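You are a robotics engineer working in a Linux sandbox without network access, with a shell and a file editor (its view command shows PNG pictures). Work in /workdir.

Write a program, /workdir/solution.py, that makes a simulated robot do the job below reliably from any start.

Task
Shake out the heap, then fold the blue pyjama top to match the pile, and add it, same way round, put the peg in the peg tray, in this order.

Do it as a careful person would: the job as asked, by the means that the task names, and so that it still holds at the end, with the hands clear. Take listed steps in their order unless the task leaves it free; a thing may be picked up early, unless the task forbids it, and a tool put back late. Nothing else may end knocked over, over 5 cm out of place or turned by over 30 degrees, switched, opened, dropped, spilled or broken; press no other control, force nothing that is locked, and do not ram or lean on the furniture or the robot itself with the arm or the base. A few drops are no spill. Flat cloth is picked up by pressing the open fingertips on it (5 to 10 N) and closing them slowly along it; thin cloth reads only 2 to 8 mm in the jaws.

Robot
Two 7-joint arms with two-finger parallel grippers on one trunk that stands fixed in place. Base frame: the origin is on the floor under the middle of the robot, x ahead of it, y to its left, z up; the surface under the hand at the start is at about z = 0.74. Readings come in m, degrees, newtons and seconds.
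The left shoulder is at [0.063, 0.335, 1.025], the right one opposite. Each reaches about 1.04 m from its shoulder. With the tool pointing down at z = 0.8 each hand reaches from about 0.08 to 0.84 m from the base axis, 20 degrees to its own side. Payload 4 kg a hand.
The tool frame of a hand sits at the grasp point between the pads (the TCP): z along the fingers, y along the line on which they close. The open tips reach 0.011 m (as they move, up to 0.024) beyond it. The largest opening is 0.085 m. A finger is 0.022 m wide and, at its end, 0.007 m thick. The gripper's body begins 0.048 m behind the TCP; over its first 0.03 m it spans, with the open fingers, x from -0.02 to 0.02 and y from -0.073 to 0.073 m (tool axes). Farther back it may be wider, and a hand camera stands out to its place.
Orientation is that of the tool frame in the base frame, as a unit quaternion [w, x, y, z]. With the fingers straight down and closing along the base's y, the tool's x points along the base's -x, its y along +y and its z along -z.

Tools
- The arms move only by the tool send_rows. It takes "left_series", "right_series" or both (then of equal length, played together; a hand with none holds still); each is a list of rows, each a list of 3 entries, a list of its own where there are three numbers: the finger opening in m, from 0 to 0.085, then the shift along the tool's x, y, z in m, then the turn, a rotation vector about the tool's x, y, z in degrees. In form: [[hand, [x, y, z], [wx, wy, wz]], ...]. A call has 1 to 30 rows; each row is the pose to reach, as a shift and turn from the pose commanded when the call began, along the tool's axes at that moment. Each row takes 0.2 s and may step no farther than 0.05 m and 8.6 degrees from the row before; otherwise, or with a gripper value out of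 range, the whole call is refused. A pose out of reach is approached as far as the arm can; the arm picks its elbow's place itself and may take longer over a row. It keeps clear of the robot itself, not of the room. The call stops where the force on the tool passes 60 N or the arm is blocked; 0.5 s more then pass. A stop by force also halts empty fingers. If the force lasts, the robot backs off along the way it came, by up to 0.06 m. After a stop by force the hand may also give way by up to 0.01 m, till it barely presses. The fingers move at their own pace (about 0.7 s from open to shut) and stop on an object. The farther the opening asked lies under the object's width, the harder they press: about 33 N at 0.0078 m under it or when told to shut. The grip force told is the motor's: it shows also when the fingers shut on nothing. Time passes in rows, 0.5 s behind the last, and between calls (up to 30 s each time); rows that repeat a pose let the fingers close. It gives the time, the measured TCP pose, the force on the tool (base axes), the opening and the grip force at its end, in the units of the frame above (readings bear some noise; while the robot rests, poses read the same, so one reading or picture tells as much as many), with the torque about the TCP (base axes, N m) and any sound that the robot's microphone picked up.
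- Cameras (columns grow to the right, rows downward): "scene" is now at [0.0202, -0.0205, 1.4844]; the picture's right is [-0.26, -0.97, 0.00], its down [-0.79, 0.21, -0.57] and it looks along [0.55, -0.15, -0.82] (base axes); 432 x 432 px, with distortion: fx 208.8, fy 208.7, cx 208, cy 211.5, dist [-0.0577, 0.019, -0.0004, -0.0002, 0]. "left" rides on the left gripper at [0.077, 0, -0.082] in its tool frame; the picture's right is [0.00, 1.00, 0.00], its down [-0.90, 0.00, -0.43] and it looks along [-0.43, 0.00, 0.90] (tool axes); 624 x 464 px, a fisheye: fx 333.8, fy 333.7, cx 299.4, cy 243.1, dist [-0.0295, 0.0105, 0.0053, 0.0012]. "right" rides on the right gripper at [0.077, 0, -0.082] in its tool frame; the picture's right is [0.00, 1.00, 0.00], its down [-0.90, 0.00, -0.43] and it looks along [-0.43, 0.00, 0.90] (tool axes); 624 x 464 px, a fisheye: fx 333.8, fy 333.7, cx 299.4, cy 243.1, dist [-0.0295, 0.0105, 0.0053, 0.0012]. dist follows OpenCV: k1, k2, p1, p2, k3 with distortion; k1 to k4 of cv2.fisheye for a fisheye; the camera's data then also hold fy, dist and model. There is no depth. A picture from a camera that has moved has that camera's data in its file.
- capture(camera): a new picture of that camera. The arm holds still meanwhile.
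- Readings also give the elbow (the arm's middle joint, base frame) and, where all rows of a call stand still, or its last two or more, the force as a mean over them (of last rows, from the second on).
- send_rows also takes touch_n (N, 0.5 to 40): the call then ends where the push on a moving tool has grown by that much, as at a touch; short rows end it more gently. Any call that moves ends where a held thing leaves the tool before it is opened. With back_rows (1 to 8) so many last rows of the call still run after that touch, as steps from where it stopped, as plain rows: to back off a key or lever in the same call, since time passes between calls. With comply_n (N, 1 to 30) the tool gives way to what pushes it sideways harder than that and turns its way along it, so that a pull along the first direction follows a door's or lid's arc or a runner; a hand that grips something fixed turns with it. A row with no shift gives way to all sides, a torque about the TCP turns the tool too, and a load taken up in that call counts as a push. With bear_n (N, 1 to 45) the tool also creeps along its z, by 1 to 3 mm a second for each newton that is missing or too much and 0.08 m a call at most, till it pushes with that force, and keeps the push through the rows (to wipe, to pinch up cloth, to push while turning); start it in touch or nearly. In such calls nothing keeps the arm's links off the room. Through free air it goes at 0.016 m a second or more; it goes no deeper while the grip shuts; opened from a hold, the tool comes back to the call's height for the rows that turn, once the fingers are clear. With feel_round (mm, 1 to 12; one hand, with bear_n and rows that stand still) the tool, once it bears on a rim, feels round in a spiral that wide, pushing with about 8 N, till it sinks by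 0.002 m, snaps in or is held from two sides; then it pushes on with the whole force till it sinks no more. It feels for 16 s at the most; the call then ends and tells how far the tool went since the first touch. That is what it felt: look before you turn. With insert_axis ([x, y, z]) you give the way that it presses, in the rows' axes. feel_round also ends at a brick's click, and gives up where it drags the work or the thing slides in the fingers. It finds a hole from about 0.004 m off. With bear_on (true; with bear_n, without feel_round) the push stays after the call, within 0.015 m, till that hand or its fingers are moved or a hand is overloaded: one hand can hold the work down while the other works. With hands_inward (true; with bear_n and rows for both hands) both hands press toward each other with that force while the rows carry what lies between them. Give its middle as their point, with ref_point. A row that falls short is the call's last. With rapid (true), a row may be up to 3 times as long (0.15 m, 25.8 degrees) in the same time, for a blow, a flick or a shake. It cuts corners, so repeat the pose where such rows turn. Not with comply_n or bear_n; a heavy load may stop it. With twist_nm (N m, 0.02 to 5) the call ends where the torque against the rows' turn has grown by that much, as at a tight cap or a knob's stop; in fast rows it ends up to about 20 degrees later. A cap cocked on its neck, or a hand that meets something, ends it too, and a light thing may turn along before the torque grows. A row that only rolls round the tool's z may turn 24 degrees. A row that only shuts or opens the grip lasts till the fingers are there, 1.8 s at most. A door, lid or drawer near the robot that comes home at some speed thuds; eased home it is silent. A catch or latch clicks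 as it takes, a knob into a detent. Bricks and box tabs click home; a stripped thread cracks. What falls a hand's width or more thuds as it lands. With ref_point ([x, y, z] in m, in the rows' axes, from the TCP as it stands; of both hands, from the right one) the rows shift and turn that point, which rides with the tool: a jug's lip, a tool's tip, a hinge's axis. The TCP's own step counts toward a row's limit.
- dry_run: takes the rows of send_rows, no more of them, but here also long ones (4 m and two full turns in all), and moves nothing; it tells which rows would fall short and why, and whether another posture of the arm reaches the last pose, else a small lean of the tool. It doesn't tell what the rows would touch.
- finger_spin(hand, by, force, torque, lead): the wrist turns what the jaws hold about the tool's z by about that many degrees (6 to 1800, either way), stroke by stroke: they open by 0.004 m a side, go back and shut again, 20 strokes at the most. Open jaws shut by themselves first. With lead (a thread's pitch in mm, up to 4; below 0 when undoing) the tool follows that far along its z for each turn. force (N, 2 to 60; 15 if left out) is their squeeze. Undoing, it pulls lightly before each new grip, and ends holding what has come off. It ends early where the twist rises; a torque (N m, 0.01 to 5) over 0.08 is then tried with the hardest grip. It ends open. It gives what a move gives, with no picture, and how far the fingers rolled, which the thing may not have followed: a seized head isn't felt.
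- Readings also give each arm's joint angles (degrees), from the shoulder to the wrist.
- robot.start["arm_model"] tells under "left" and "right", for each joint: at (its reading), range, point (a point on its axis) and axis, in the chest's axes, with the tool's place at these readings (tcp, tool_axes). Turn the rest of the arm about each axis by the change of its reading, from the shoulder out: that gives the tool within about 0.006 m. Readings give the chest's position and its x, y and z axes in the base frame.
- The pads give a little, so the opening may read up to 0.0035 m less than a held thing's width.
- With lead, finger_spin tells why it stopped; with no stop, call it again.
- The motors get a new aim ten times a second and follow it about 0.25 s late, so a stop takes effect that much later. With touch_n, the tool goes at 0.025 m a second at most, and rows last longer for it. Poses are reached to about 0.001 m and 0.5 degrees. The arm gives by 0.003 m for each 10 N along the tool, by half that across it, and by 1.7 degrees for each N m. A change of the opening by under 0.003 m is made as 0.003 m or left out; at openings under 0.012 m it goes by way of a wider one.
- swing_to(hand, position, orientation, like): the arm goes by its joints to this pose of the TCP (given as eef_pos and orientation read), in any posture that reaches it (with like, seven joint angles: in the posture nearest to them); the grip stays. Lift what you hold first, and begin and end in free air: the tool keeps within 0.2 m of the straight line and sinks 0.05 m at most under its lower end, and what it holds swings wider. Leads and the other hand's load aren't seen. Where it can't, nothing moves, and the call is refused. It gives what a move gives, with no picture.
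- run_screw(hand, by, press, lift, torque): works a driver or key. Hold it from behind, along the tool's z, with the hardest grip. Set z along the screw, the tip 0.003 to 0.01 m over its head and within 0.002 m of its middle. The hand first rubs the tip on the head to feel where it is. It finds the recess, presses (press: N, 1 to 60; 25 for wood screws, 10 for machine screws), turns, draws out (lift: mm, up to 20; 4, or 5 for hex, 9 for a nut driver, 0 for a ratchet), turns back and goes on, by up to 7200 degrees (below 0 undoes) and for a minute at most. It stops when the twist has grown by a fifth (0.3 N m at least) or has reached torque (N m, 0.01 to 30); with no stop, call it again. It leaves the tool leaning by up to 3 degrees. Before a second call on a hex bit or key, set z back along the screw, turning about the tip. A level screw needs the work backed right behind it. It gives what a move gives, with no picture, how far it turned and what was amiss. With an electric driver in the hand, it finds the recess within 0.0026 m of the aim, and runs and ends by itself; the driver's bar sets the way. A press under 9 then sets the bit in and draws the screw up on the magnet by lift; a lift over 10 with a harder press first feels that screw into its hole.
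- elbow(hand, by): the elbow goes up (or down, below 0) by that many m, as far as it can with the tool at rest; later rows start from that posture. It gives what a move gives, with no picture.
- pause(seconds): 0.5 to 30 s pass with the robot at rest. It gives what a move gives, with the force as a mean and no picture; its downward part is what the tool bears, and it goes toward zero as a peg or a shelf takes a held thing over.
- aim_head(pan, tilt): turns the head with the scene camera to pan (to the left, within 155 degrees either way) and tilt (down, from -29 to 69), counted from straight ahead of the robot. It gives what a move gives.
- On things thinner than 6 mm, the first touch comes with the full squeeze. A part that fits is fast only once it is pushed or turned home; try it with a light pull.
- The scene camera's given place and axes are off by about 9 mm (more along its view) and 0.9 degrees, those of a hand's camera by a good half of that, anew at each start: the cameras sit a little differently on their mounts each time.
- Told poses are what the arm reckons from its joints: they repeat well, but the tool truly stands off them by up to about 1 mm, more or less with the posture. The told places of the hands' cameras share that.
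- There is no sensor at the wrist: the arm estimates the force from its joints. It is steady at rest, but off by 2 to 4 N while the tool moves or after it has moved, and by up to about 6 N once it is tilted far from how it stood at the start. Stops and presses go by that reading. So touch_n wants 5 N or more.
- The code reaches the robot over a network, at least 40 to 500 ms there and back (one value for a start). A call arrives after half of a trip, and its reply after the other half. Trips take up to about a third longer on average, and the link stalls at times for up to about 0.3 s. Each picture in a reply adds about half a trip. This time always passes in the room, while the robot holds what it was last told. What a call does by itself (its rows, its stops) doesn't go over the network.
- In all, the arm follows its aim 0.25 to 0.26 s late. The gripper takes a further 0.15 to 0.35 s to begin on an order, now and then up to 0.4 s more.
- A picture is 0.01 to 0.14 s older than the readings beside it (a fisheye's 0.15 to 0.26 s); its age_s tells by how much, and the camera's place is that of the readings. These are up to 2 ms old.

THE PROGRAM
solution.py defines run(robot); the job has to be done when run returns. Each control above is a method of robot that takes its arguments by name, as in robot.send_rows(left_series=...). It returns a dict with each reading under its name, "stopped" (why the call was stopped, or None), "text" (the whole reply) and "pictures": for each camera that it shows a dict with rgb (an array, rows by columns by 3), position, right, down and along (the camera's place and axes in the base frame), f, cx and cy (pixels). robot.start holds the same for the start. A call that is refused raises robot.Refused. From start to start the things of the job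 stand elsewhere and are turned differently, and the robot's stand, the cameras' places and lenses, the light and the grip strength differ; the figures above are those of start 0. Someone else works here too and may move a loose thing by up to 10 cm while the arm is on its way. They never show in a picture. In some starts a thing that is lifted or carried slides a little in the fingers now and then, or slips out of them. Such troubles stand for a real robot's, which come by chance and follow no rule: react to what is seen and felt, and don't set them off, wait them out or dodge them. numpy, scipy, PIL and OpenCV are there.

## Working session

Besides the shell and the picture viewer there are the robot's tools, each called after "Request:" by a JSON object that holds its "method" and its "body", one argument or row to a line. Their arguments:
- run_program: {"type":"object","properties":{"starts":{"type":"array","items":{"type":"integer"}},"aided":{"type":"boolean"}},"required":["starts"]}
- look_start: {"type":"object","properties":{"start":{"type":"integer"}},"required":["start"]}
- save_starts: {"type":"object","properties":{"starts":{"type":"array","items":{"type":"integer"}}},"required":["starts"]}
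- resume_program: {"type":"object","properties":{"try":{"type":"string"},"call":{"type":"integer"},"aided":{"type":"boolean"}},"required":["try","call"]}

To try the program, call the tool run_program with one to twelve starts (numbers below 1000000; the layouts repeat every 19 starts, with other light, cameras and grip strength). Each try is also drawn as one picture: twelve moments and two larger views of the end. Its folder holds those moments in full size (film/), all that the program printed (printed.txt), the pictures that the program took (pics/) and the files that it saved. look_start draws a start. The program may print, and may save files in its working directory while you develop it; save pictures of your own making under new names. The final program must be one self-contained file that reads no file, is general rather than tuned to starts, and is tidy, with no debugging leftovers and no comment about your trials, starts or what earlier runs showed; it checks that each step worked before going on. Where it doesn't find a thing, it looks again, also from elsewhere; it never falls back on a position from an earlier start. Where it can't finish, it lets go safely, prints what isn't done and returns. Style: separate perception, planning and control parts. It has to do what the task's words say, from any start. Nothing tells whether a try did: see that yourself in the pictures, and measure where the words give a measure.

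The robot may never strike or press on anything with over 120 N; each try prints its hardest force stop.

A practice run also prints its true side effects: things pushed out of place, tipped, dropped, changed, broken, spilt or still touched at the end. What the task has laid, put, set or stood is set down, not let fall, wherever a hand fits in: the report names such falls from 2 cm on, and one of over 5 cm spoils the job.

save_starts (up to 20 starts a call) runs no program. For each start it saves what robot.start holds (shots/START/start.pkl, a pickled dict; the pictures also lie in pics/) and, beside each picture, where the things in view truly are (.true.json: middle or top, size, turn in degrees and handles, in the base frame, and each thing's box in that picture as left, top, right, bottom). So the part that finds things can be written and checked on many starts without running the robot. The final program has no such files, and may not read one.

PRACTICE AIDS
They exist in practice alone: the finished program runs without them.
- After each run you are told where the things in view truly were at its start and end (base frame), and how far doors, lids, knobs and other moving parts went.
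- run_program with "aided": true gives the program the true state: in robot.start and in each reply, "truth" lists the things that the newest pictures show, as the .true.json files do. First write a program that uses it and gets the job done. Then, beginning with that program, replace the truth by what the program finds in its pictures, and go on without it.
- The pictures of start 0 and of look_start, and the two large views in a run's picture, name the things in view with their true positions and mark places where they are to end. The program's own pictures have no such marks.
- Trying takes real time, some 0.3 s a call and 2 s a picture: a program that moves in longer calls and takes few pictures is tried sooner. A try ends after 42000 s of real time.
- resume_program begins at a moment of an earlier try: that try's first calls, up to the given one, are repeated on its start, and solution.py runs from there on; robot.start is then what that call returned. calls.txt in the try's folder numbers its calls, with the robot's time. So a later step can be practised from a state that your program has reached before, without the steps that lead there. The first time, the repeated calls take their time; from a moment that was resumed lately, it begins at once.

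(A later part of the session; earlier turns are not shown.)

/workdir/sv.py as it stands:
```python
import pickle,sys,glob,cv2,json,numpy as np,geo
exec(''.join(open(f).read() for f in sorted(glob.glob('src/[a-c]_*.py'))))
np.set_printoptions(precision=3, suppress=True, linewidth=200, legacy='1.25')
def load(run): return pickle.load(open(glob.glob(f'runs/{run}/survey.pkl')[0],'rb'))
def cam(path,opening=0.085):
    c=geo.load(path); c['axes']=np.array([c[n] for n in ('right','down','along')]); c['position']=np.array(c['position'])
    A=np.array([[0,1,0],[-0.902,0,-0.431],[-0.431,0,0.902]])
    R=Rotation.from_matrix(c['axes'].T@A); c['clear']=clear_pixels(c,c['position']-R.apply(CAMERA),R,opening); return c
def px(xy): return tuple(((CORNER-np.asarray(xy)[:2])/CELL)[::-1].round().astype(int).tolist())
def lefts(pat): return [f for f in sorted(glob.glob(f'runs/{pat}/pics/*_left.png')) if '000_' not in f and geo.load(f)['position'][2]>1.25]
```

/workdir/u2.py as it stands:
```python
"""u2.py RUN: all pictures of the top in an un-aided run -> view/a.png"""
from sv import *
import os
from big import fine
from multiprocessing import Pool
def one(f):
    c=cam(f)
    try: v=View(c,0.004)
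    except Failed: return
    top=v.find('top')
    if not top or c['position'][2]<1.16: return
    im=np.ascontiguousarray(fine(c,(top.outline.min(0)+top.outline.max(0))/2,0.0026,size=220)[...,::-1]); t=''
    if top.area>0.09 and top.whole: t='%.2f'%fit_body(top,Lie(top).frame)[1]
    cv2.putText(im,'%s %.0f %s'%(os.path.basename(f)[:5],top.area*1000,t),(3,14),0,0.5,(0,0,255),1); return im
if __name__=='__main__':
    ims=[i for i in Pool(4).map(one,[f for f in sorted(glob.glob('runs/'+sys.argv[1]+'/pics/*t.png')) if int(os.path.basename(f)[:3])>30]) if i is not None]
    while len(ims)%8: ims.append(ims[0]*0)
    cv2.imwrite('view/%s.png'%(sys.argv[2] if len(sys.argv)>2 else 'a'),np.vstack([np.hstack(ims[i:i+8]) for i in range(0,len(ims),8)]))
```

Request:
{"method": "run_program", "body": {
  "starts": [113,114,115,116,117,118,119,124,125,126,127,128]
}}

```text
start 113: the program ran to its end; ended at 1686 s after 475 calls; force stops 0; side effects: none; picture: runs/039_start113/film.png
truly, at the start (base frame, m): blue pyjama top middle [0.447, 0.101, 0.772], its own corners (two of the hem, then the upper outer ends) [[0.526, 0.105, 0.741], [0.454, 0.097, 0.741], [0.398, 0.199, 0.741], [0.502, 0.024, 0.741]], the middle of its top edge [0.363, 0.123, 0.745], 20% lying open; peg middle [0.352, -0.469, 0.748], turned 24.0 degrees; peg tray top [0.569, -0.513, 0.744], turned 44.0 degrees; peg tray middle [0.569, -0.513, 0.755], turned 44.0 degrees; folded yellow pyjama top middle [0.412, -0.226, 0.779], turned -62.0 degrees; folded green pyjama top middle [0.408, -0.227, 0.758], turned -64.0 degrees; linen board middle [0.408, -0.224, 0.744], turned -63.0 degrees
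truly, at the end (base frame, m): blue pyjama top middle [0.405, -0.221, 0.804], its own corners (two of the hem, then the upper outer ends) [[0.447, -0.109, 0.797], [0.494, -0.209, 0.794], [0.472, -0.253, 0.815], [0.413, -0.174, 0.803]], the middle of its top edge [0.505, -0.16, 0.791], 28% lying open; peg middle [0.569, -0.516, 0.752], turned -45.0 degrees; peg tray top [0.569, -0.513, 0.744], turned 44.0 degrees; washing tub middle [0.571, 0.451, 0.782], turned -175.0 degrees; peg tray middle [0.569, -0.513, 0.755], turned 44.0 degrees; folded yellow pyjama top middle [0.413, -0.224, 0.779], turned -61.0 degrees

start 114: the program ran to its end; ended at 1348 s after 384 calls; force stops 0; side effects: none; picture: runs/039_start114/film.png
truly, at the start (base frame, m): blue pyjama top middle [0.447, 0.101, 0.772], its own corners (two of the hem, then the upper outer ends) [[0.526, 0.105, 0.741], [0.454, 0.097, 0.741], [0.398, 0.199, 0.741], [0.502, 0.024, 0.741]], the middle of its top edge [0.363, 0.123, 0.745], 20% lying open; peg middle [0.334, -0.508, 0.748], turned -99.0 degrees; peg tray top [0.687, -0.39, 0.744], turned -86.0 degrees; peg tray middle [0.687, -0.39, 0.755], turned -86.0 degrees; folded yellow pyjama top middle [0.373, -0.324, 0.779], turned -88.0 degrees; folded green pyjama top middle [0.371, -0.321, 0.758], turned -91.0 degrees; linen board middle [0.37, -0.321, 0.744], turned -89.0 degrees
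truly, at the end (base frame, m): blue pyjama top middle [0.36, -0.324, 0.803], its own corners (two of the hem, then the upper outer ends) [[0.437, -0.296, 0.796], [0.443, -0.336, 0.797], [0.414, -0.283, 0.816], [0.403, -0.358, 0.807]], the middle of its top edge [0.478, -0.319, 0.791], 29% lying open; peg middle [0.69, -0.391, 0.752], turned 2.0 degrees; peg tray top [0.687, -0.39, 0.744], turned -86.0 degrees; folded yellow pyjama top middle [0.373, -0.324, 0.779], turned -88.0 degrees; folded green pyjama top middle [0.371, -0.321, 0.758], turned -91.0 degrees; washing tub middle [0.602, 0.438, 0.782], turned 171.0 degrees; linen board middle [0.37, -0.321, 0.744], turned -89.0 degrees

start 115: the program ran to its end; ended at 2319 s after 646 calls; force stops 0; side effects: none; picture: runs/039_start115/film.png
truly, at the start (base frame, m): blue pyjama top middle [0.453, 0.069, 0.772], its own corners (two of the hem, then the upper outer ends) [[0.374, 0.065, 0.741], [0.446, 0.073, 0.741], [0.502, -0.029, 0.741], [0.398, 0.146, 0.741]], the middle of its top edge [0.537, 0.046, 0.745], 20% lying open; peg middle [0.357, -0.557, 0.748], turned -153.0 degrees; peg tray top [0.716, -0.579, 0.744], turned -104.0 degrees; folded yellow pyjama top middle [0.362, -0.292, 0.779], turned -92.0 degrees; peg tray middle [0.716, -0.579, 0.755], turned -104.0 degrees; folded green pyjama top middle [0.36, -0.291, 0.758], turned -95.0 degrees; linen board middle [0.359, -0.289, 0.744], turned -93.0 degrees
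truly, at the end (base frame, m): blue pyjama top middle [0.354, -0.294, 0.806], its own corners (two of the hem, then the upper outer ends) [[0.428, -0.276, 0.798], [0.433, -0.328, 0.803], [0.395, -0.373, 0.806], [0.367, -0.229, 0.798]], the middle of its top edge [0.462, -0.315, 0.791], 28% lying open; peg middle [0.712, -0.579, 0.752], turned 169.0 degrees; peg tray top [0.716, -0.579, 0.744], turned -104.0 degrees; folded yellow pyjama top middle [0.362, -0.292, 0.779], turned -92.0 degrees; washing tub middle [0.577, 0.418, 0.782], turned -174.0 degrees; folded green pyjama top middle [0.36, -0.291, 0.758], turned -95.0 degrees; linen board middle [0.359, -0.289, 0.744], turned -93.0 degrees

start 116: the program ran to its end; ended at 675 s after 198 calls; force stops 0; side effects: none; picture: runs/039_start116/film.png
truly, at the start (base frame, m): blue pyjama top middle [0.453, 0.119, 0.772], its own corners (two of the hem, then the upper outer ends) [[0.374, 0.115, 0.741], [0.446, 0.123, 0.741], [0.502, 0.021, 0.741], [0.398, 0.196, 0.741]], the middle of its top edge [0.537, 0.096, 0.745], 20% lying open; peg middle [0.378, -0.52, 0.748], turned -37.0 degrees; peg tray top [0.71, -0.443, 0.744], turned -62.0 degrees; folded yellow pyjama top middle [0.415, -0.207, 0.779], turned -82.0 degrees; folded green pyjama top middle [0.415, -0.199, 0.758], turned -85.0 degrees; linen board middle [0.412, -0.205, 0.744], turned -83.0 degrees
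truly, at the end (base frame, m): blue pyjama top middle [0.404, -0.205, 0.806], its own corners (two of the hem, then the upper outer ends) [[0.478, -0.177, 0.797], [0.487, -0.232, 0.799], [0.405, -0.201, 0.801], [0.454, -0.235, 0.811]], the middle of its top edge [0.521, -0.2, 0.791], 25% lying open; peg middle [0.711, -0.444, 0.752], turned 27.0 degrees; peg tray top [0.711, -0.444, 0.744], turned -62.0 degrees; washing tub middle [0.59, 0.437, 0.782], turned 158.0 degrees; folded yellow pyjama top middle [0.415, -0.207, 0.779], turned -82.0 degrees

start 117: the program ran to its end; ended at 1294 s after 356 calls; force stops 0; side effects: none; picture: runs/039_start117/film.png
truly, at the start (base frame, m): blue pyjama top middle [0.453, 0.069, 0.772], its own corners (two of the hem, then the upper outer ends) [[0.374, 0.065, 0.741], [0.446, 0.073, 0.741], [0.502, -0.029, 0.741], [0.398, 0.146, 0.741]], the middle of its top edge [0.537, 0.046, 0.745], 20% lying open; peg middle [0.284, -0.543, 0.748], turned 120.0 degrees; peg tray top [0.695, -0.58, 0.744], turned -85.0 degrees; peg tray middle [0.695, -0.58, 0.755], turned -85.0 degrees; folded yellow pyjama top middle [0.417, -0.245, 0.779], turned -79.0 degrees; folded green pyjama top middle [0.417, -0.235, 0.758], turned -82.0 degrees; linen board middle [0.414, -0.242, 0.744], turned -81.0 degrees
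truly, at the end (base frame, m): blue pyjama top middle [0.412, -0.252, 0.805], its own corners (two of the hem, then the upper outer ends) [[0.482, -0.186, 0.803], [0.478, -0.283, 0.804], [0.45, -0.278, 0.803], [0.436, -0.26, 0.8]], the middle of its top edge [0.527, -0.24, 0.791], 29% lying open; peg middle [0.691, -0.581, 0.752], turned -172.0 degrees; peg tray top [0.695, -0.58, 0.744], turned -85.0 degrees; washing tub middle [0.573, 0.431, 0.782], turned 177.0 degrees; folded yellow pyjama top middle [0.419, -0.245, 0.779], turned -80.0 degrees; folded green pyjama top middle [0.417, -0.236, 0.758], turned -82.0 degrees

start 118: the program ran to its end; ended at 615 s after 182 calls; force stops 0; side effects: none; picture: runs/039_start118/film.png
truly, at the start (base frame, m): blue pyjama top middle [0.453, 0.019, 0.772], its own corners (two of the hem, then the upper outer ends) [[0.374, 0.015, 0.741], [0.446, 0.023, 0.741], [0.502, -0.079, 0.741], [0.398, 0.096, 0.741]], the middle of its top edge [0.537, -0.003, 0.745], 20% lying open; peg middle [0.343, -0.613, 0.748], turned 98.0 degrees; peg tray top [0.622, -0.575, 0.744], turned -52.0 degrees; peg tray middle [0.622, -0.575, 0.755], turned -52.0 degrees; folded yellow pyjama top middle [0.37, -0.339, 0.779], turned -94.0 degrees; folded green pyjama top middle [0.368, -0.34, 0.758], turned -97.0 degrees; linen board middle [0.367, -0.336, 0.744], turned -96.0 degrees
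truly, at the end (base frame, m): blue pyjama top middle [0.357, -0.339, 0.806], its own corners (two of the hem, then the upper outer ends) [[0.428, -0.287, 0.805], [0.424, -0.397, 0.807], [0.375, -0.406, 0.813], [0.428, -0.35, 0.8]], the middle of its top edge [0.471, -0.367, 0.791], 28% lying open; peg middle [0.623, -0.575, 0.752], turned 36.0 degrees; peg tray top [0.622, -0.575, 0.744], turned -52.0 degrees; folded yellow pyjama top middle [0.369, -0.339, 0.779], turned -94.0 degrees; folded green pyjama top middle [0.368, -0.34, 0.758], turned -97.0 degrees; linen board middle [0.367, -0.336, 0.744], turned -96.0 degrees; washing tub middle [0.608, 0.338, 0.782], turned -162.0 degrees

start 119: the program ran to its end; ended at 3571 s after 917 calls; force stops 0; side effects: none; picture: runs/039_start119/film.png
truly, at the start (base frame, m): blue pyjama top middle [0.497, 0.201, 0.772], its own corners (two of the hem, then the upper outer ends) [[0.576, 0.205, 0.741], [0.504, 0.197, 0.741], [0.448, 0.299, 0.741], [0.552, 0.124, 0.741]], the middle of its top edge [0.413, 0.223, 0.745], 20% lying open; peg middle [0.437, -0.392, 0.748], turned -129.0 degrees; peg tray top [0.762, -0.307, 0.744], turned -58.0 degrees; folded yellow pyjama top middle [0.46, -0.167, 0.779], turned -66.0 degrees; folded green pyjama top middle [0.457, -0.166, 0.758], turned -68.0 degrees; linen board middle [0.457, -0.165, 0.744], turned -67.0 degrees; peg tray middle [0.762, -0.307, 0.755], turned -58.0 degrees
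truly, at the end (base frame, m): blue pyjama top middle [0.441, -0.173, 0.805], its own corners (two of the hem, then the upper outer ends) [[0.513, -0.097, 0.802], [0.543, -0.179, 0.8], [0.509, -0.236, 0.799], [0.422, -0.071, 0.789]], the middle of its top edge [0.544, -0.134, 0.791], 27% lying open; peg middle [0.754, -0.311, 0.752], turned -148.0 degrees; peg tray top [0.762, -0.307, 0.744], turned -58.0 degrees

start 124: the program ran to its end; ended at 595 s after 190 calls; force stops 0; side effects: none; picture: runs/039_start124/film.png
truly, at the start (base frame, m): blue pyjama top middle [0.497, 0.101, 0.772], its own corners (two of the hem, then the upper outer ends) [[0.576, 0.105, 0.741], [0.504, 0.097, 0.741], [0.448, 0.199, 0.741], [0.552, 0.024, 0.741]], the middle of its top edge [0.413, 0.123, 0.745], 20% lying open; peg middle [0.601, -0.478, 0.748], turned -51.0 degrees; peg tray top [0.763, -0.462, 0.744], turned -55.0 degrees; folded yellow pyjama top middle [0.481, -0.233, 0.779], turned -65.0 degrees; folded green pyjama top middle [0.478, -0.233, 0.758], turned -68.0 degrees; linen board middle [0.477, -0.232, 0.744], turned -66.0 degrees; peg tray middle [0.763, -0.462, 0.755], turned -55.0 degrees
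truly, at the end (base frame, m): blue pyjama top middle [0.478, -0.23, 0.806], its own corners (two of the hem, then the upper outer ends) [[0.508, -0.158, 0.809], [0.567, -0.252, 0.794], [0.553, -0.262, 0.818], [0.515, -0.18, 0.811]], the middle of its top edge [0.583, -0.173, 0.786], 27% lying open; peg middle [0.764, -0.461, 0.752], turned 35.0 degrees; peg tray top [0.763, -0.462, 0.744], turned -55.0 degrees; folded yellow pyjama top middle [0.481, -0.233, 0.779], turned -65.0 degrees; washing tub middle [0.644, 0.467, 0.782], turned -170.0 degrees

start 125: the program ran to its end; ended at 575 s after 159 calls; force stops 0; side effects: none; picture: runs/039_start125/film.png
truly, at the start (base frame, m): blue pyjama top middle [0.497, 0.151, 0.772], its own corners (two of the hem, then the upper outer ends) [[0.576, 0.155, 0.741], [0.504, 0.147, 0.741], [0.448, 0.249, 0.741], [0.552, 0.074, 0.741]], the middle of its top edge [0.413, 0.173, 0.745], 20% lying open; peg middle [0.431, -0.453, 0.748], turned -28.0 degrees; peg tray top [0.758, -0.455, 0.744], turned -88.0 degrees; peg tray middle [0.758, -0.455, 0.755], turned -88.0 degrees; folded yellow pyjama top middle [0.462, -0.161, 0.779], turned -101.0 degrees; folded green pyjama top middle [0.46, -0.161, 0.758], turned -104.0 degrees; linen board middle [0.46, -0.157, 0.744], turned -102.0 degrees
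truly, at the end (base frame, m): blue pyjama top middle [0.453, -0.164, 0.807], its own corners (two of the hem, then the upper outer ends) [[0.533, -0.128, 0.8], [0.515, -0.226, 0.795], [0.441, -0.214, 0.821], [0.474, -0.175, 0.815]], the middle of its top edge [0.572, -0.197, 0.789], 28% lying open; peg middle [0.759, -0.454, 0.752], turned 0.0 degrees; peg tray top [0.758, -0.455, 0.744], turned -88.0 degrees

start 126: the program ran to its end; ended at 1358 s after 385 calls; force stops 0; side effects: none; picture: runs/039_start126/film.png
truly, at the start (base frame, m): blue pyjama top middle [0.447, 0.101, 0.772], its own corners (two of the hem, then the upper outer ends) [[0.526, 0.105, 0.741], [0.454, 0.097, 0.741], [0.398, 0.199, 0.741], [0.502, 0.024, 0.741]], the middle of its top edge [0.363, 0.123, 0.745], 20% lying open; peg middle [0.341, -0.502, 0.748], turned 105.0 degrees; peg tray top [0.702, -0.414, 0.744], turned -64.0 degrees; folded yellow pyjama top middle [0.393, -0.208, 0.779], turned -79.0 degrees; peg tray middle [0.702, -0.414, 0.755], turned -64.0 degrees; folded green pyjama top middle [0.392, -0.199, 0.758], turned -81.0 degrees; linen board middle [0.389, -0.206, 0.744], turned -80.0 degrees
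truly, at the end (base frame, m): blue pyjama top middle [0.373, -0.206, 0.806], its own corners (two of the hem, then the upper outer ends) [[0.453, -0.164, 0.804], [0.459, -0.217, 0.791], [0.38, -0.239, 0.798], [0.39, -0.122, 0.804]], the middle of its top edge [0.492, -0.173, 0.791], 26% lying open; peg middle [0.703, -0.417, 0.752], turned -152.0 degrees; peg tray top [0.704, -0.418, 0.744], turned -64.0 degrees; washing tub middle [0.595, 0.44, 0.782], turned -180.0 degrees; folded yellow pyjama top middle [0.393, -0.208, 0.779], turned -79.0 degrees

start 127: the program ran to its end; ended at 532 s after 162 calls; force stops 0; side effects: none; picture: runs/039_start127/film.png
truly, at the start (base frame, m): blue pyjama top middle [0.447, 0.101, 0.772], its own corners (two of the hem, then the upper outer ends) [[0.526, 0.105, 0.741], [0.454, 0.097, 0.741], [0.398, 0.199, 0.741], [0.502, 0.024, 0.741]], the middle of its top edge [0.363, 0.123, 0.745], 20% lying open; peg middle [0.338, -0.537, 0.748], turned -126.0 degrees; peg tray top [0.544, -0.518, 0.744], turned -105.0 degrees; folded yellow pyjama top middle [0.418, -0.278, 0.779], turned -74.0 degrees; folded green pyjama top middle [0.417, -0.27, 0.758], turned -77.0 degrees; peg tray middle [0.544, -0.518, 0.755], turned -105.0 degrees; linen board middle [0.415, -0.276, 0.744], turned -75.0 degrees
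truly, at the end (base frame, m): blue pyjama top middle [0.41, -0.278, 0.806], its own corners (two of the hem, then the upper outer ends) [[0.472, -0.221, 0.796], [0.489, -0.292, 0.801], [0.437, -0.334, 0.807], [0.464, -0.303, 0.805]], the middle of its top edge [0.527, -0.245, 0.79], 27% lying open; peg middle [0.541, -0.518, 0.752], turned 167.0 degrees; peg tray top [0.544, -0.518, 0.744], turned -105.0 degrees; folded yellow pyjama top middle [0.418, -0.278, 0.779], turned -74.0 degrees; peg tray middle [0.544, -0.518, 0.755], turned -105.0 degrees; folded green pyjama top middle [0.417, -0.27, 0.758], turned -77.0 degrees; washing tub middle [0.641, 0.453, 0.782], turned -172.0 degrees; linen board middle [0.415, -0.276, 0.744], turned -75.0 degrees

start 128: the program ran to its end; ended at 734 s after 204 calls; force stops 0; side effects: none; picture: runs/039_start128/film.png
truly, at the start (base frame, m): blue pyjama top middle [0.447, 0.101, 0.772], its own corners (two of the hem, then the upper outer ends) [[0.526, 0.105, 0.741], [0.454, 0.097, 0.741], [0.398, 0.199, 0.741], [0.502, 0.024, 0.741]], the middle of its top edge [0.363, 0.123, 0.745], 20% lying open; peg middle [0.527, -0.529, 0.748], turned -18.0 degrees; peg tray top [0.696, -0.498, 0.744], turned -107.0 degrees; folded yellow pyjama top middle [0.381, -0.235, 0.779], turned -75.0 degrees; folded green pyjama top middle [0.38, -0.226, 0.758], turned -78.0 degrees; linen board middle [0.378, -0.233, 0.744], turned -76.0 degrees; peg tray middle [0.696, -0.498, 0.755], turned -107.0 degrees
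truly, at the end (base frame, m): blue pyjama top middle [0.366, -0.242, 0.806], its own corners (two of the hem, then the upper outer ends) [[0.459, -0.218, 0.798], [0.447, -0.253, 0.807], [0.381, -0.22, 0.813], [0.4, -0.277, 0.811]], the middle of its top edge [0.472, -0.224, 0.791], 25% lying open; peg middle [0.698, -0.499, 0.752], turned -20.0 degrees; peg tray top [0.696, -0.498, 0.744], turned -107.0 degrees; washing tub middle [0.627, 0.462, 0.782], turned -179.0 degrees; folded yellow pyjama top middle [0.381, -0.235, 0.779], turned -75.0 degrees
```

```bash
cd /workdir && cmp solution.py old/solution_039.py && wc -c runs/039_*/printed.txt; python3 u1.py 039
```

```text
0 runs/039_start113/printed.txt
0 runs/039_start114/printed.txt
0 runs/039_start115/printed.txt
0 runs/039_start116/printed.txt
0 runs/039_start117/printed.txt
0 runs/039_start118/printed.txt
0 runs/039_start119/printed.txt
0 runs/039_start124/printed.txt
0 runs/039_start125/printed.txt
0 runs/039_start126/printed.txt
0 runs/039_start127/printed.txt
0 runs/039_start128/printed.txt
0 total
113:298 size [0.236 0.215] turn -3 fill 0.87 bulge [0.007 0.008] neck depth 0.063 w -0.036 dark 0.055 edges [  8 -19  15   9] pleat False neat False 
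113:509 size [0.231 0.202] turn 2 fill 0.87 bulge [0.009 0.006] neck depth 0.055 w 0.000 dark 0.045 edges [ 5  1  7 16] pleat False neat True FINAL
114:399 size [0.234 0.198] turn 1 fill 0.89 bulge [0.009 0.003] neck depth 0.057 w 0.002 dark 0.067 edges [-1 -7  5  4] pleat False neat True FINAL
115:223 size [0.222 0.202] turn 1 fill 0.88 bulge [0.003 0.002] neck depth 0.057 w 0.008 dark 0.036 edges [-4 -9 -5 12] pleat False neat False 
115:661 size [0.214 0.194] turn -3 fill 0.89 bulge [0.008 0.006] neck depth 0.047 w -0.008 dark 0.044 edges [  5 -15   0  -2] pleat False neat True FINAL
116:212 size [0.235 0.177] turn 2 fill 0.89 bulge [0.006 0.002] neck depth 0.057 w -0.010 dark 0.062 edges [ 1 10  5 -3] pleat False neat True FINAL
117:203 size [0.222 0.178] turn -3 fill 0.89 bulge [0.003 0.002] neck depth 0.053 w -0.004 dark 0.051 edges [-5  0 -3 -6] pleat True neat False 
117:382 size [0.219 0.195] turn -6 fill 0.92 bulge [0.006 0.003] neck depth 0.041 w 0.002 dark 0.060 edges [  2 -14   6   5] pleat False neat True FINAL
118:185 size [0.227 0.19 ] turn -6 fill 0.89 bulge [0.002 0.007] neck depth 0.051 w -0.010 dark 0.058 edges [-1 -4  6 -1] pleat False neat True FINAL
119:226 size [0.24  0.194] turn 0 fill 0.90 bulge [0.004 0.006] neck depth 0.051 w 0.002 dark 0.054 edges [1 6 8 7] pleat True neat False 
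119:577 size [0.231 0.188] turn -6 fill 0.88 bulge [0.001 0.006] neck depth 0.061 w 0.018 dark 0.073 edges [  8  -5 -11  -6] pleat True neat False 
119:751 size [0.231 0.202] turn -3 fill 0.85 bulge [0.013 0.005] neck depth 0.063 w 0.018 dark 0.063 edges [-2 -8  0 -1] pleat True neat False 
119:966 size [0.224 0.202] turn -3 fill 0.86 bulge [0.003 0.011] neck depth 0.055 w -0.006 dark 0.071 edges [ -5  -1 -11  10] pleat False neat False FINAL
124:200 size [0.224 0.182] turn 2 fill 0.89 bulge [0.008 0.007] neck depth 0.039 w 0.006 dark 0.051 edges [4 8 3 4] pleat False neat True FINAL
125:171 size [0.244 0.193] turn -1 fill 0.90 bulge [0.001 0.007] neck depth 0.057 w -0.008 dark 0.060 edges [ 3  0 13 -1] pleat False neat True FINAL
126:218 size [0.239 0.184] turn 1 fill 0.88 bulge [0.009 0.001] neck depth 0.057 w 0.014 dark 0.063 edges [-8  6 -4 -4] pleat True neat False 
126:410 size [0.242 0.181] turn 0 fill 0.92 bulge [0.001 0.001] neck depth 0.065 w 0.004 dark 0.058 edges [-5 12  1  0] pleat False neat True FINAL
127:173 size [0.228 0.185] turn 0 fill 0.91 bulge [0.003 0.005] neck depth 0.051 w 0.000 dark 0.048 edges [5 7 7 5] pleat False neat True FINAL
128:219 size [0.212 0.18 ] turn -1 fill 0.90 bulge [0.004 0.003] neck depth 0.053 w -0.002 dark 0.051 edges [  0  -2 -11  -6] pleat False neat True FINAL
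```

View /workdir/view/a.png

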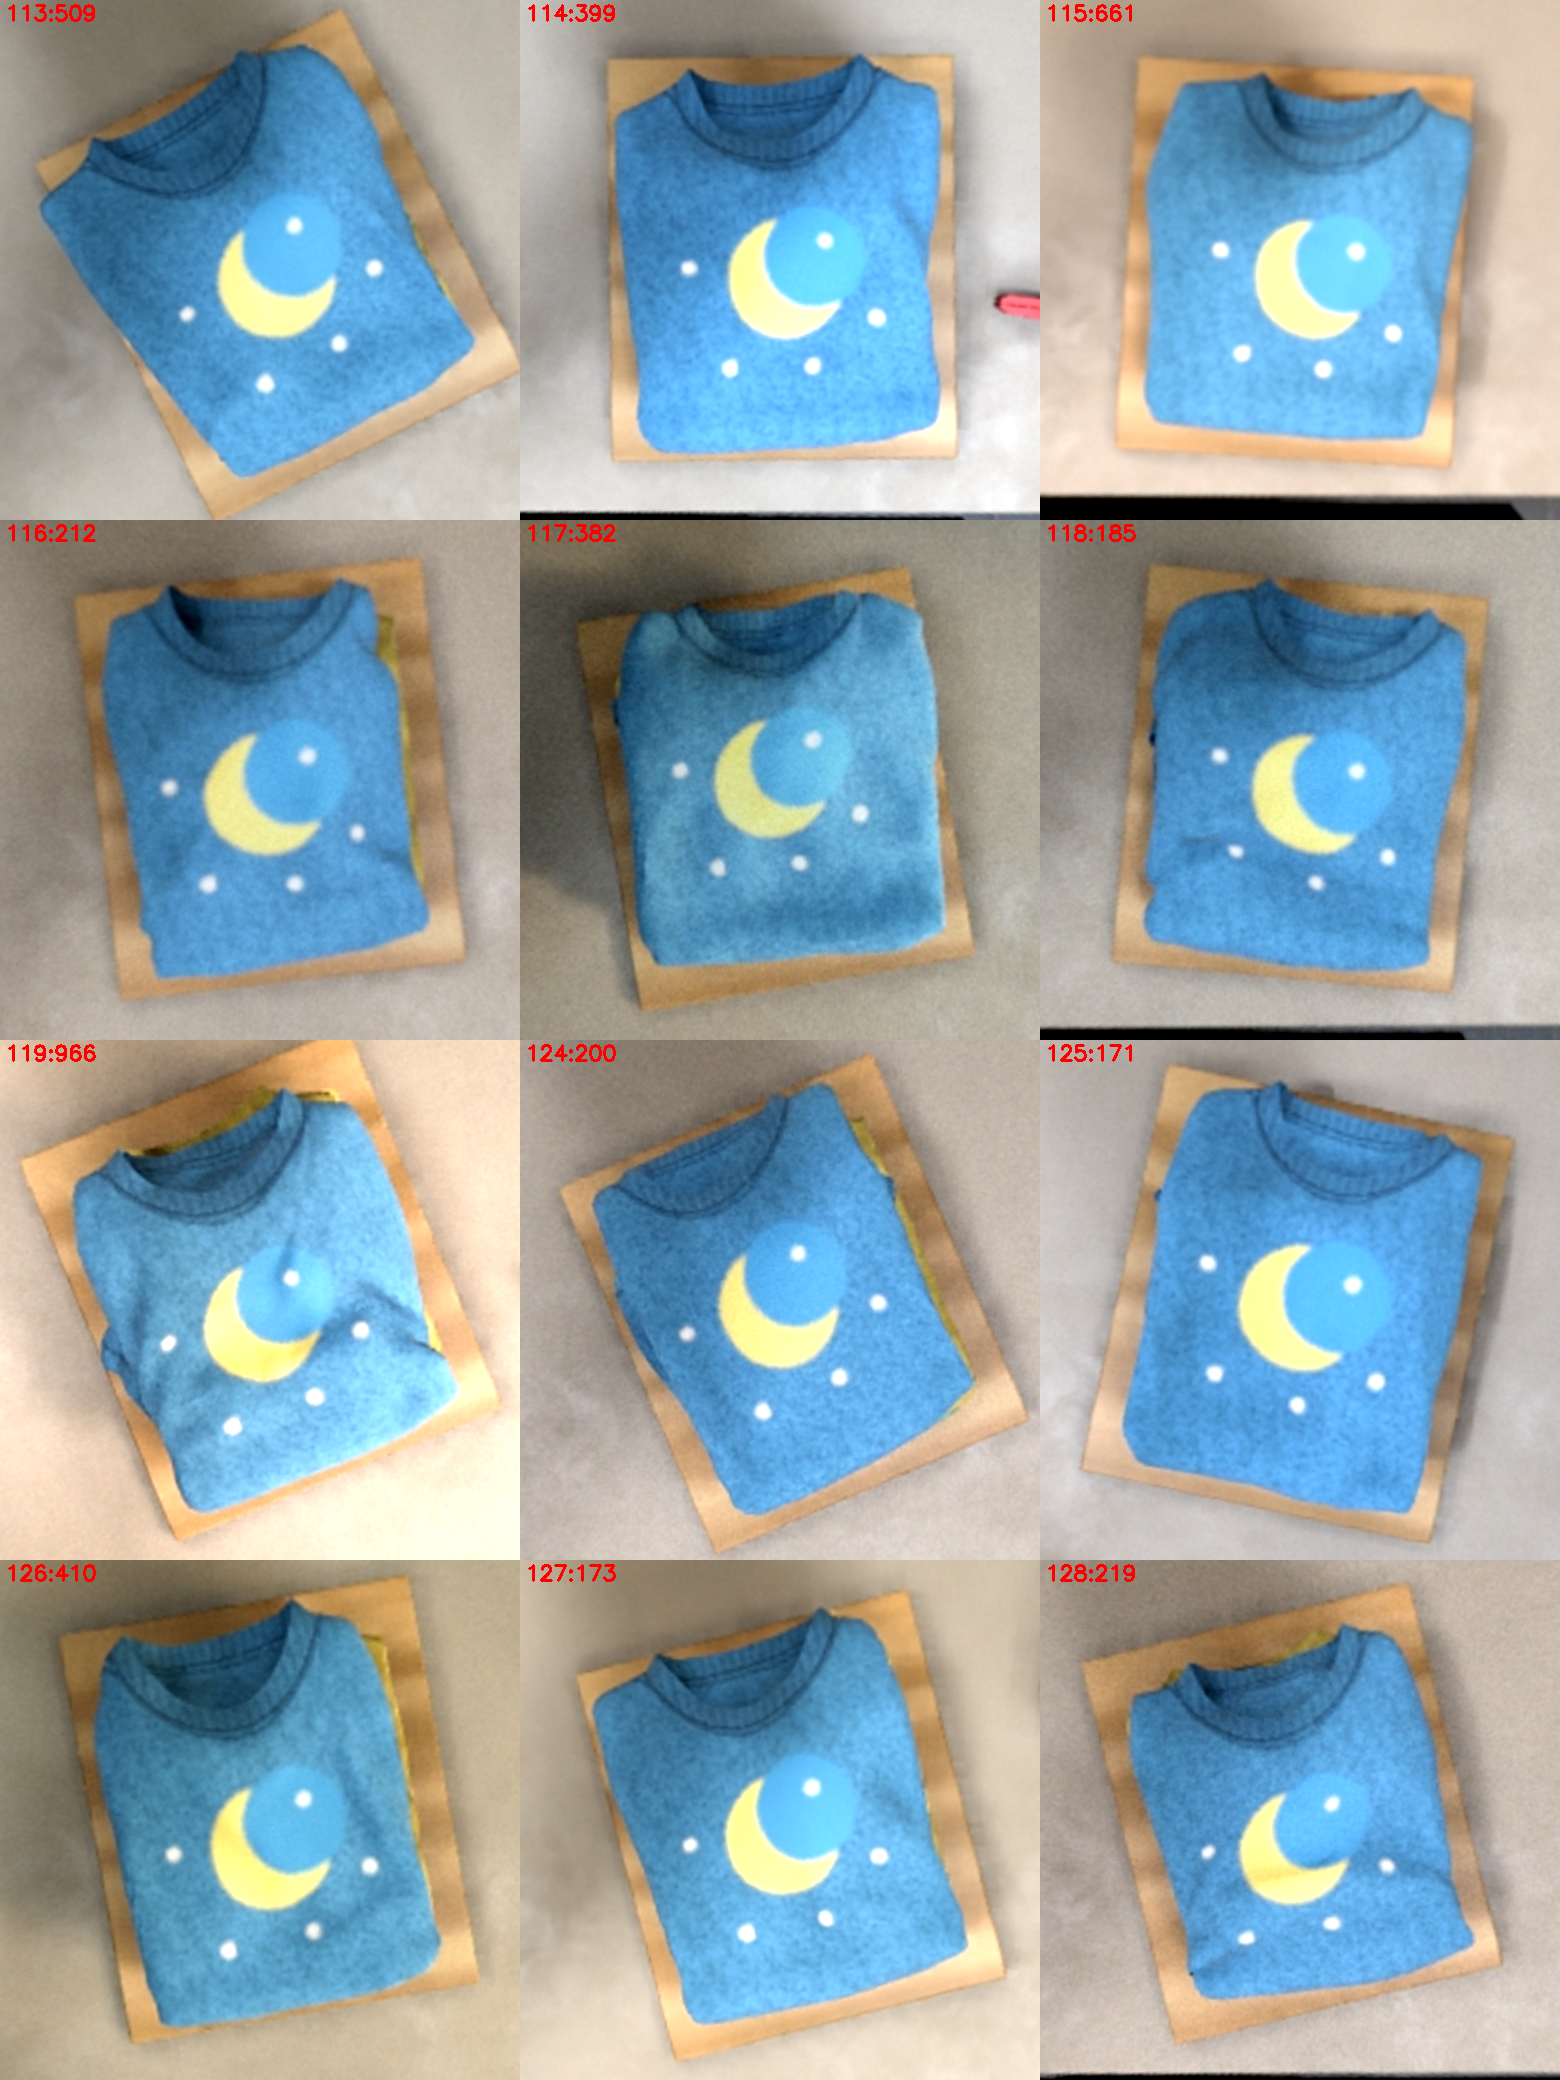

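View /workdir/view/b.png

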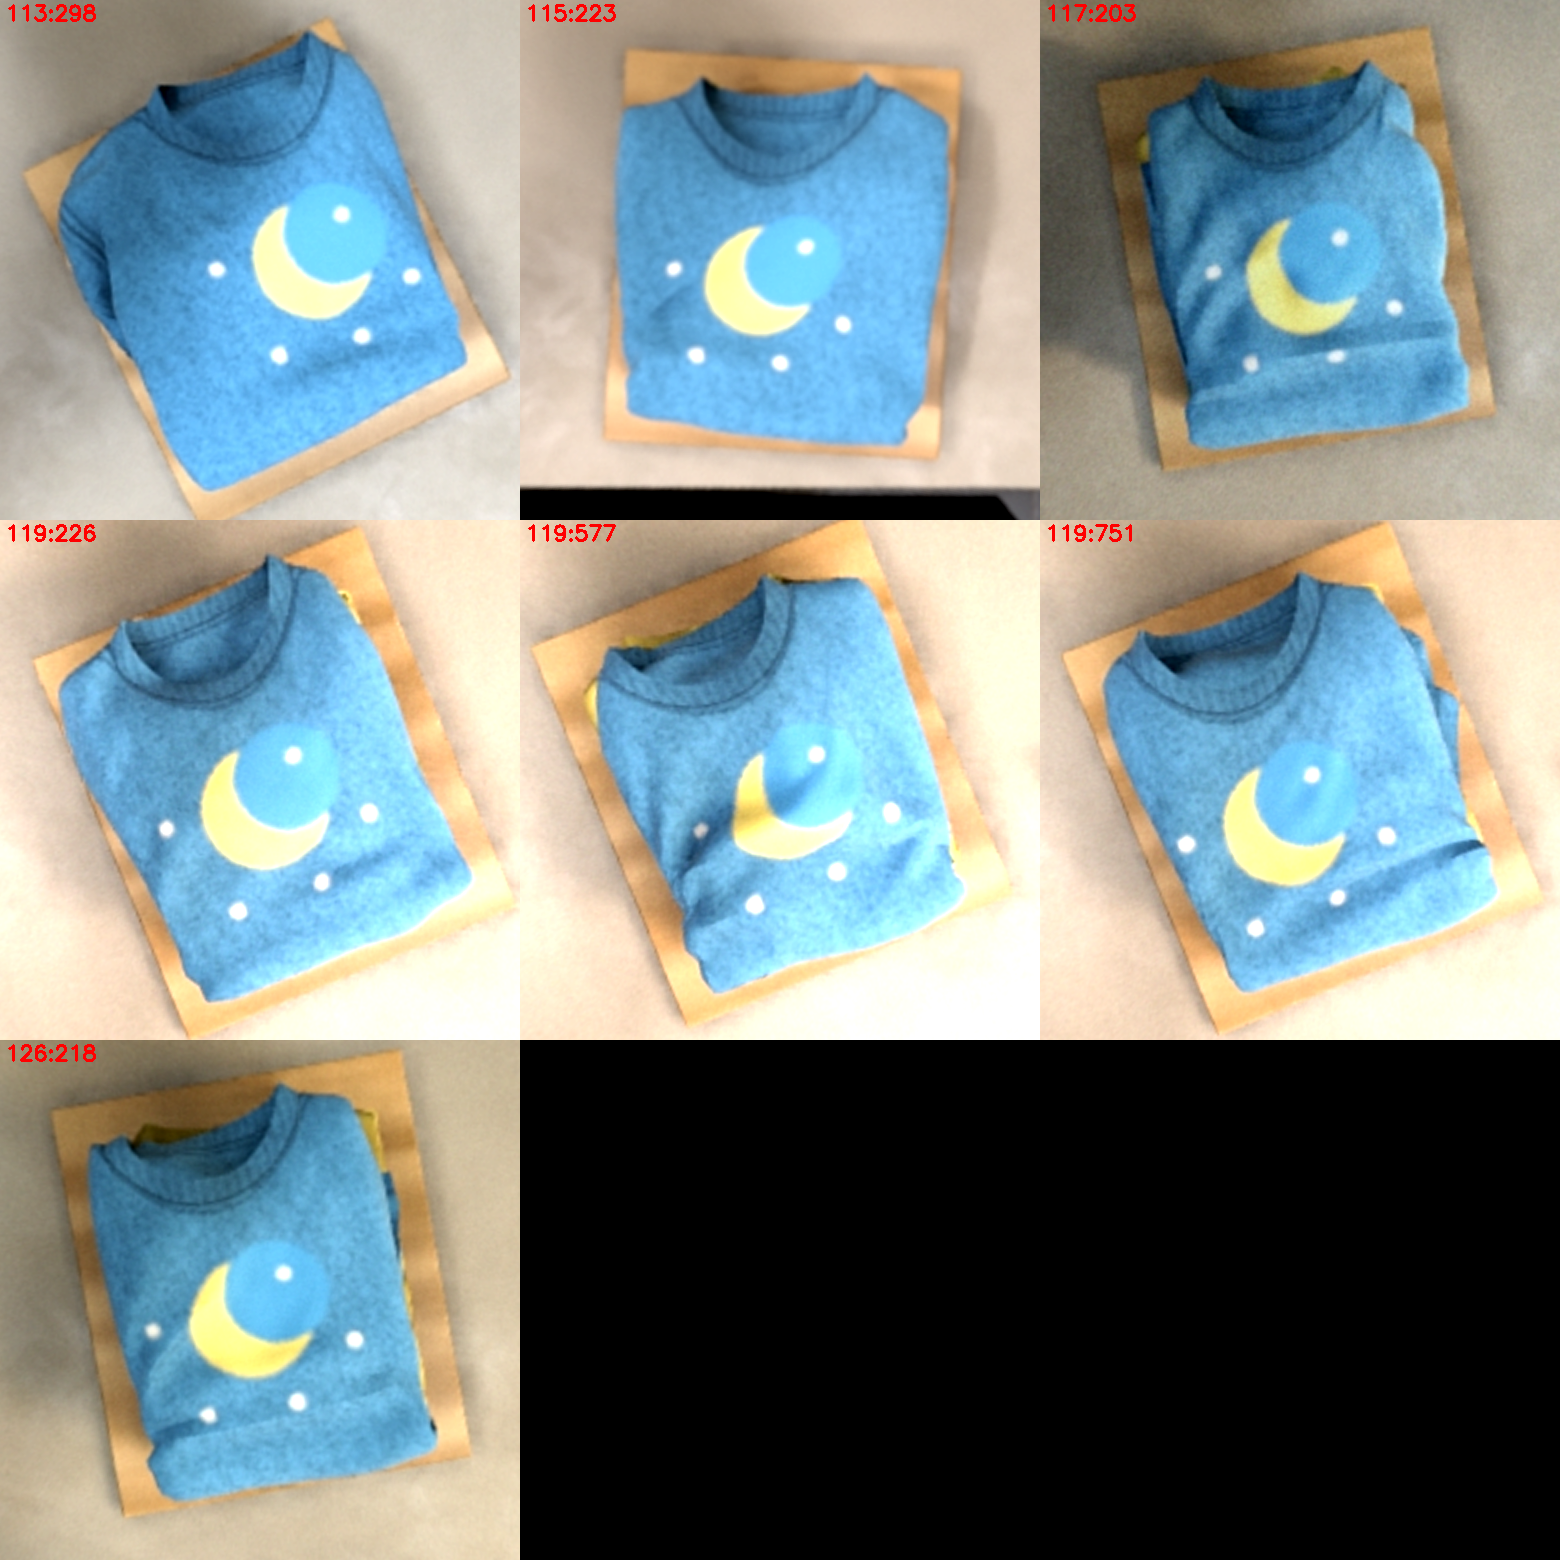

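```bash
cd /workdir && python3 u4.py 039 && cp view/folds.pkl view/folds39.pkl; python3 u2.py 039_start119 c; python3 u2.py 039_start115 d
```

```text
039:113:230 fit 0.97 area 0.131 flat [-154  157 -169  216] side+ [76 81 86 89 90 89] side- [ 75  79  88  93 105 105] [0.207 0.197] 0.89 False
039:113:439 fit 0.95 area 0.128 flat [-148  148 -186  190] side+ [71 77 81 88 94 96] side- [85 87 85 87 88 91] [0.214 0.189] 0.89 True
039:114:332 fit 1.00 area 0.140 flat [-157  154 -233  230] side+ [69 77 81 85 86 87] side- [ 81  81  87  91  97 100] [0.214 0.189] 0.89 True
039:115:154 fit 1.00 area 0.139 flat [-159  155 -246  190] side+ [ 70  78  84  92  98 104] side- [90 92 95 98 98 98] [0.218 0.204] 0.88 False
039:115:597 fit 1.00 area 0.138 flat [-157  155 -185  191] side+ [72 78 82 84 87 87] side- [ 76  86  94  98 103 105] [0.212 0.194] 0.91 True
039:116:140 fit 1.00 area 0.139 flat [-158  157 -183  216] side+ [72 77 79 78 78 76] side- [71 77 85 87 88 90] [0.214 0.167] 0.93 True
039:117:133 fit 1.00 area 0.141 flat [-157  157 -212  220] side+ [73 76 80 81 81 81] side- [89 94 94 93 95 95] [0.216 0.179] 0.92 True
039:117:317 fit 1.00 area 0.137 flat [-157  156 -217  205] side+ [77 84 89 93 96 95] side- [94 93 98 95 95 94] [0.213 0.191] 0.93 True
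039:118:114 fit 1.00 area 0.129 flat [-153  153 -185  181] side+ [73 82 82 81 82 82] side- [ 82  87  91  96 105 110] [0.222 0.19 ] 0.89 True
039:119:158 fit 0.95 area 0.132 flat [-149  152 -187  217] side+ [78 82 88 90 90 86] side- [86 90 90 90 94 94] [0.212 0.186] 0.94 True
039:119:394 fit 1.00 area 0.134 flat [-152  157 -172  188] side+ [67 74 73 77 77 80] side- [ 85  86  89  94 115  94] [0.219 0.193] 0.86 False
039:119:512 fit 0.95 area 0.135 flat [-150  154 -211  180] side+ [ 66  77  83  91  96 101] side- [81 80 78 76 77 76] [0.214 0.175] 0.91 True
039:119:688 fit 1.00 area 0.135 flat [-149  152 -238  173] side+ [ 71  79  85  93 111  97] side- [76 78 80 81 81 80] [0.22  0.193] 0.88 True
039:119:904 fit 1.00 area 0.130 flat [-151  150 -163  184] side+ [76 80 82 85 89 88] side- [ 88  97  97  98 104  93] [0.221 0.194] 0.86 False
039:124:129 fit 1.00 area 0.135 flat [-159  164 -200  188] side+ [69 74 78 79 80 79] side- [82 83 83 81 81 80] [0.218 0.164] 0.93 True
039:125:098 fit 1.00 area 0.138 flat [-153  157 -210  191] side+ [79 79 79 82 83 82] side- [82 87 93 94 96 98] [0.225 0.179] 0.92 True
039:126:149 fit 1.00 area 0.134 flat [-156  156 -198  180] side+ [71 78 82 85 87 88] side- [83 84 86 83 87 89] [0.216 0.177] 0.92 True
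039:126:346 fit 1.00 area 0.131 flat [-153  149 -179  187] side+ [64 73 75 79 78 80] side- [88 91 91 89 92 94] [0.221 0.174] 0.89 True
039:127:098 fit 1.00 area 0.138 flat [-155  163 -229  187] side+ [72 75 81 82 81 79] side- [ 78  83  89  94 101  99] [0.211 0.18 ] 0.93 True
039:128:150 fit 0.95 area 0.135 flat [-154  153 -217  208] side+ [71 74 77 78 80 77] side- [75 82 91 95 99 98] [0.208 0.179] 0.93 True
```

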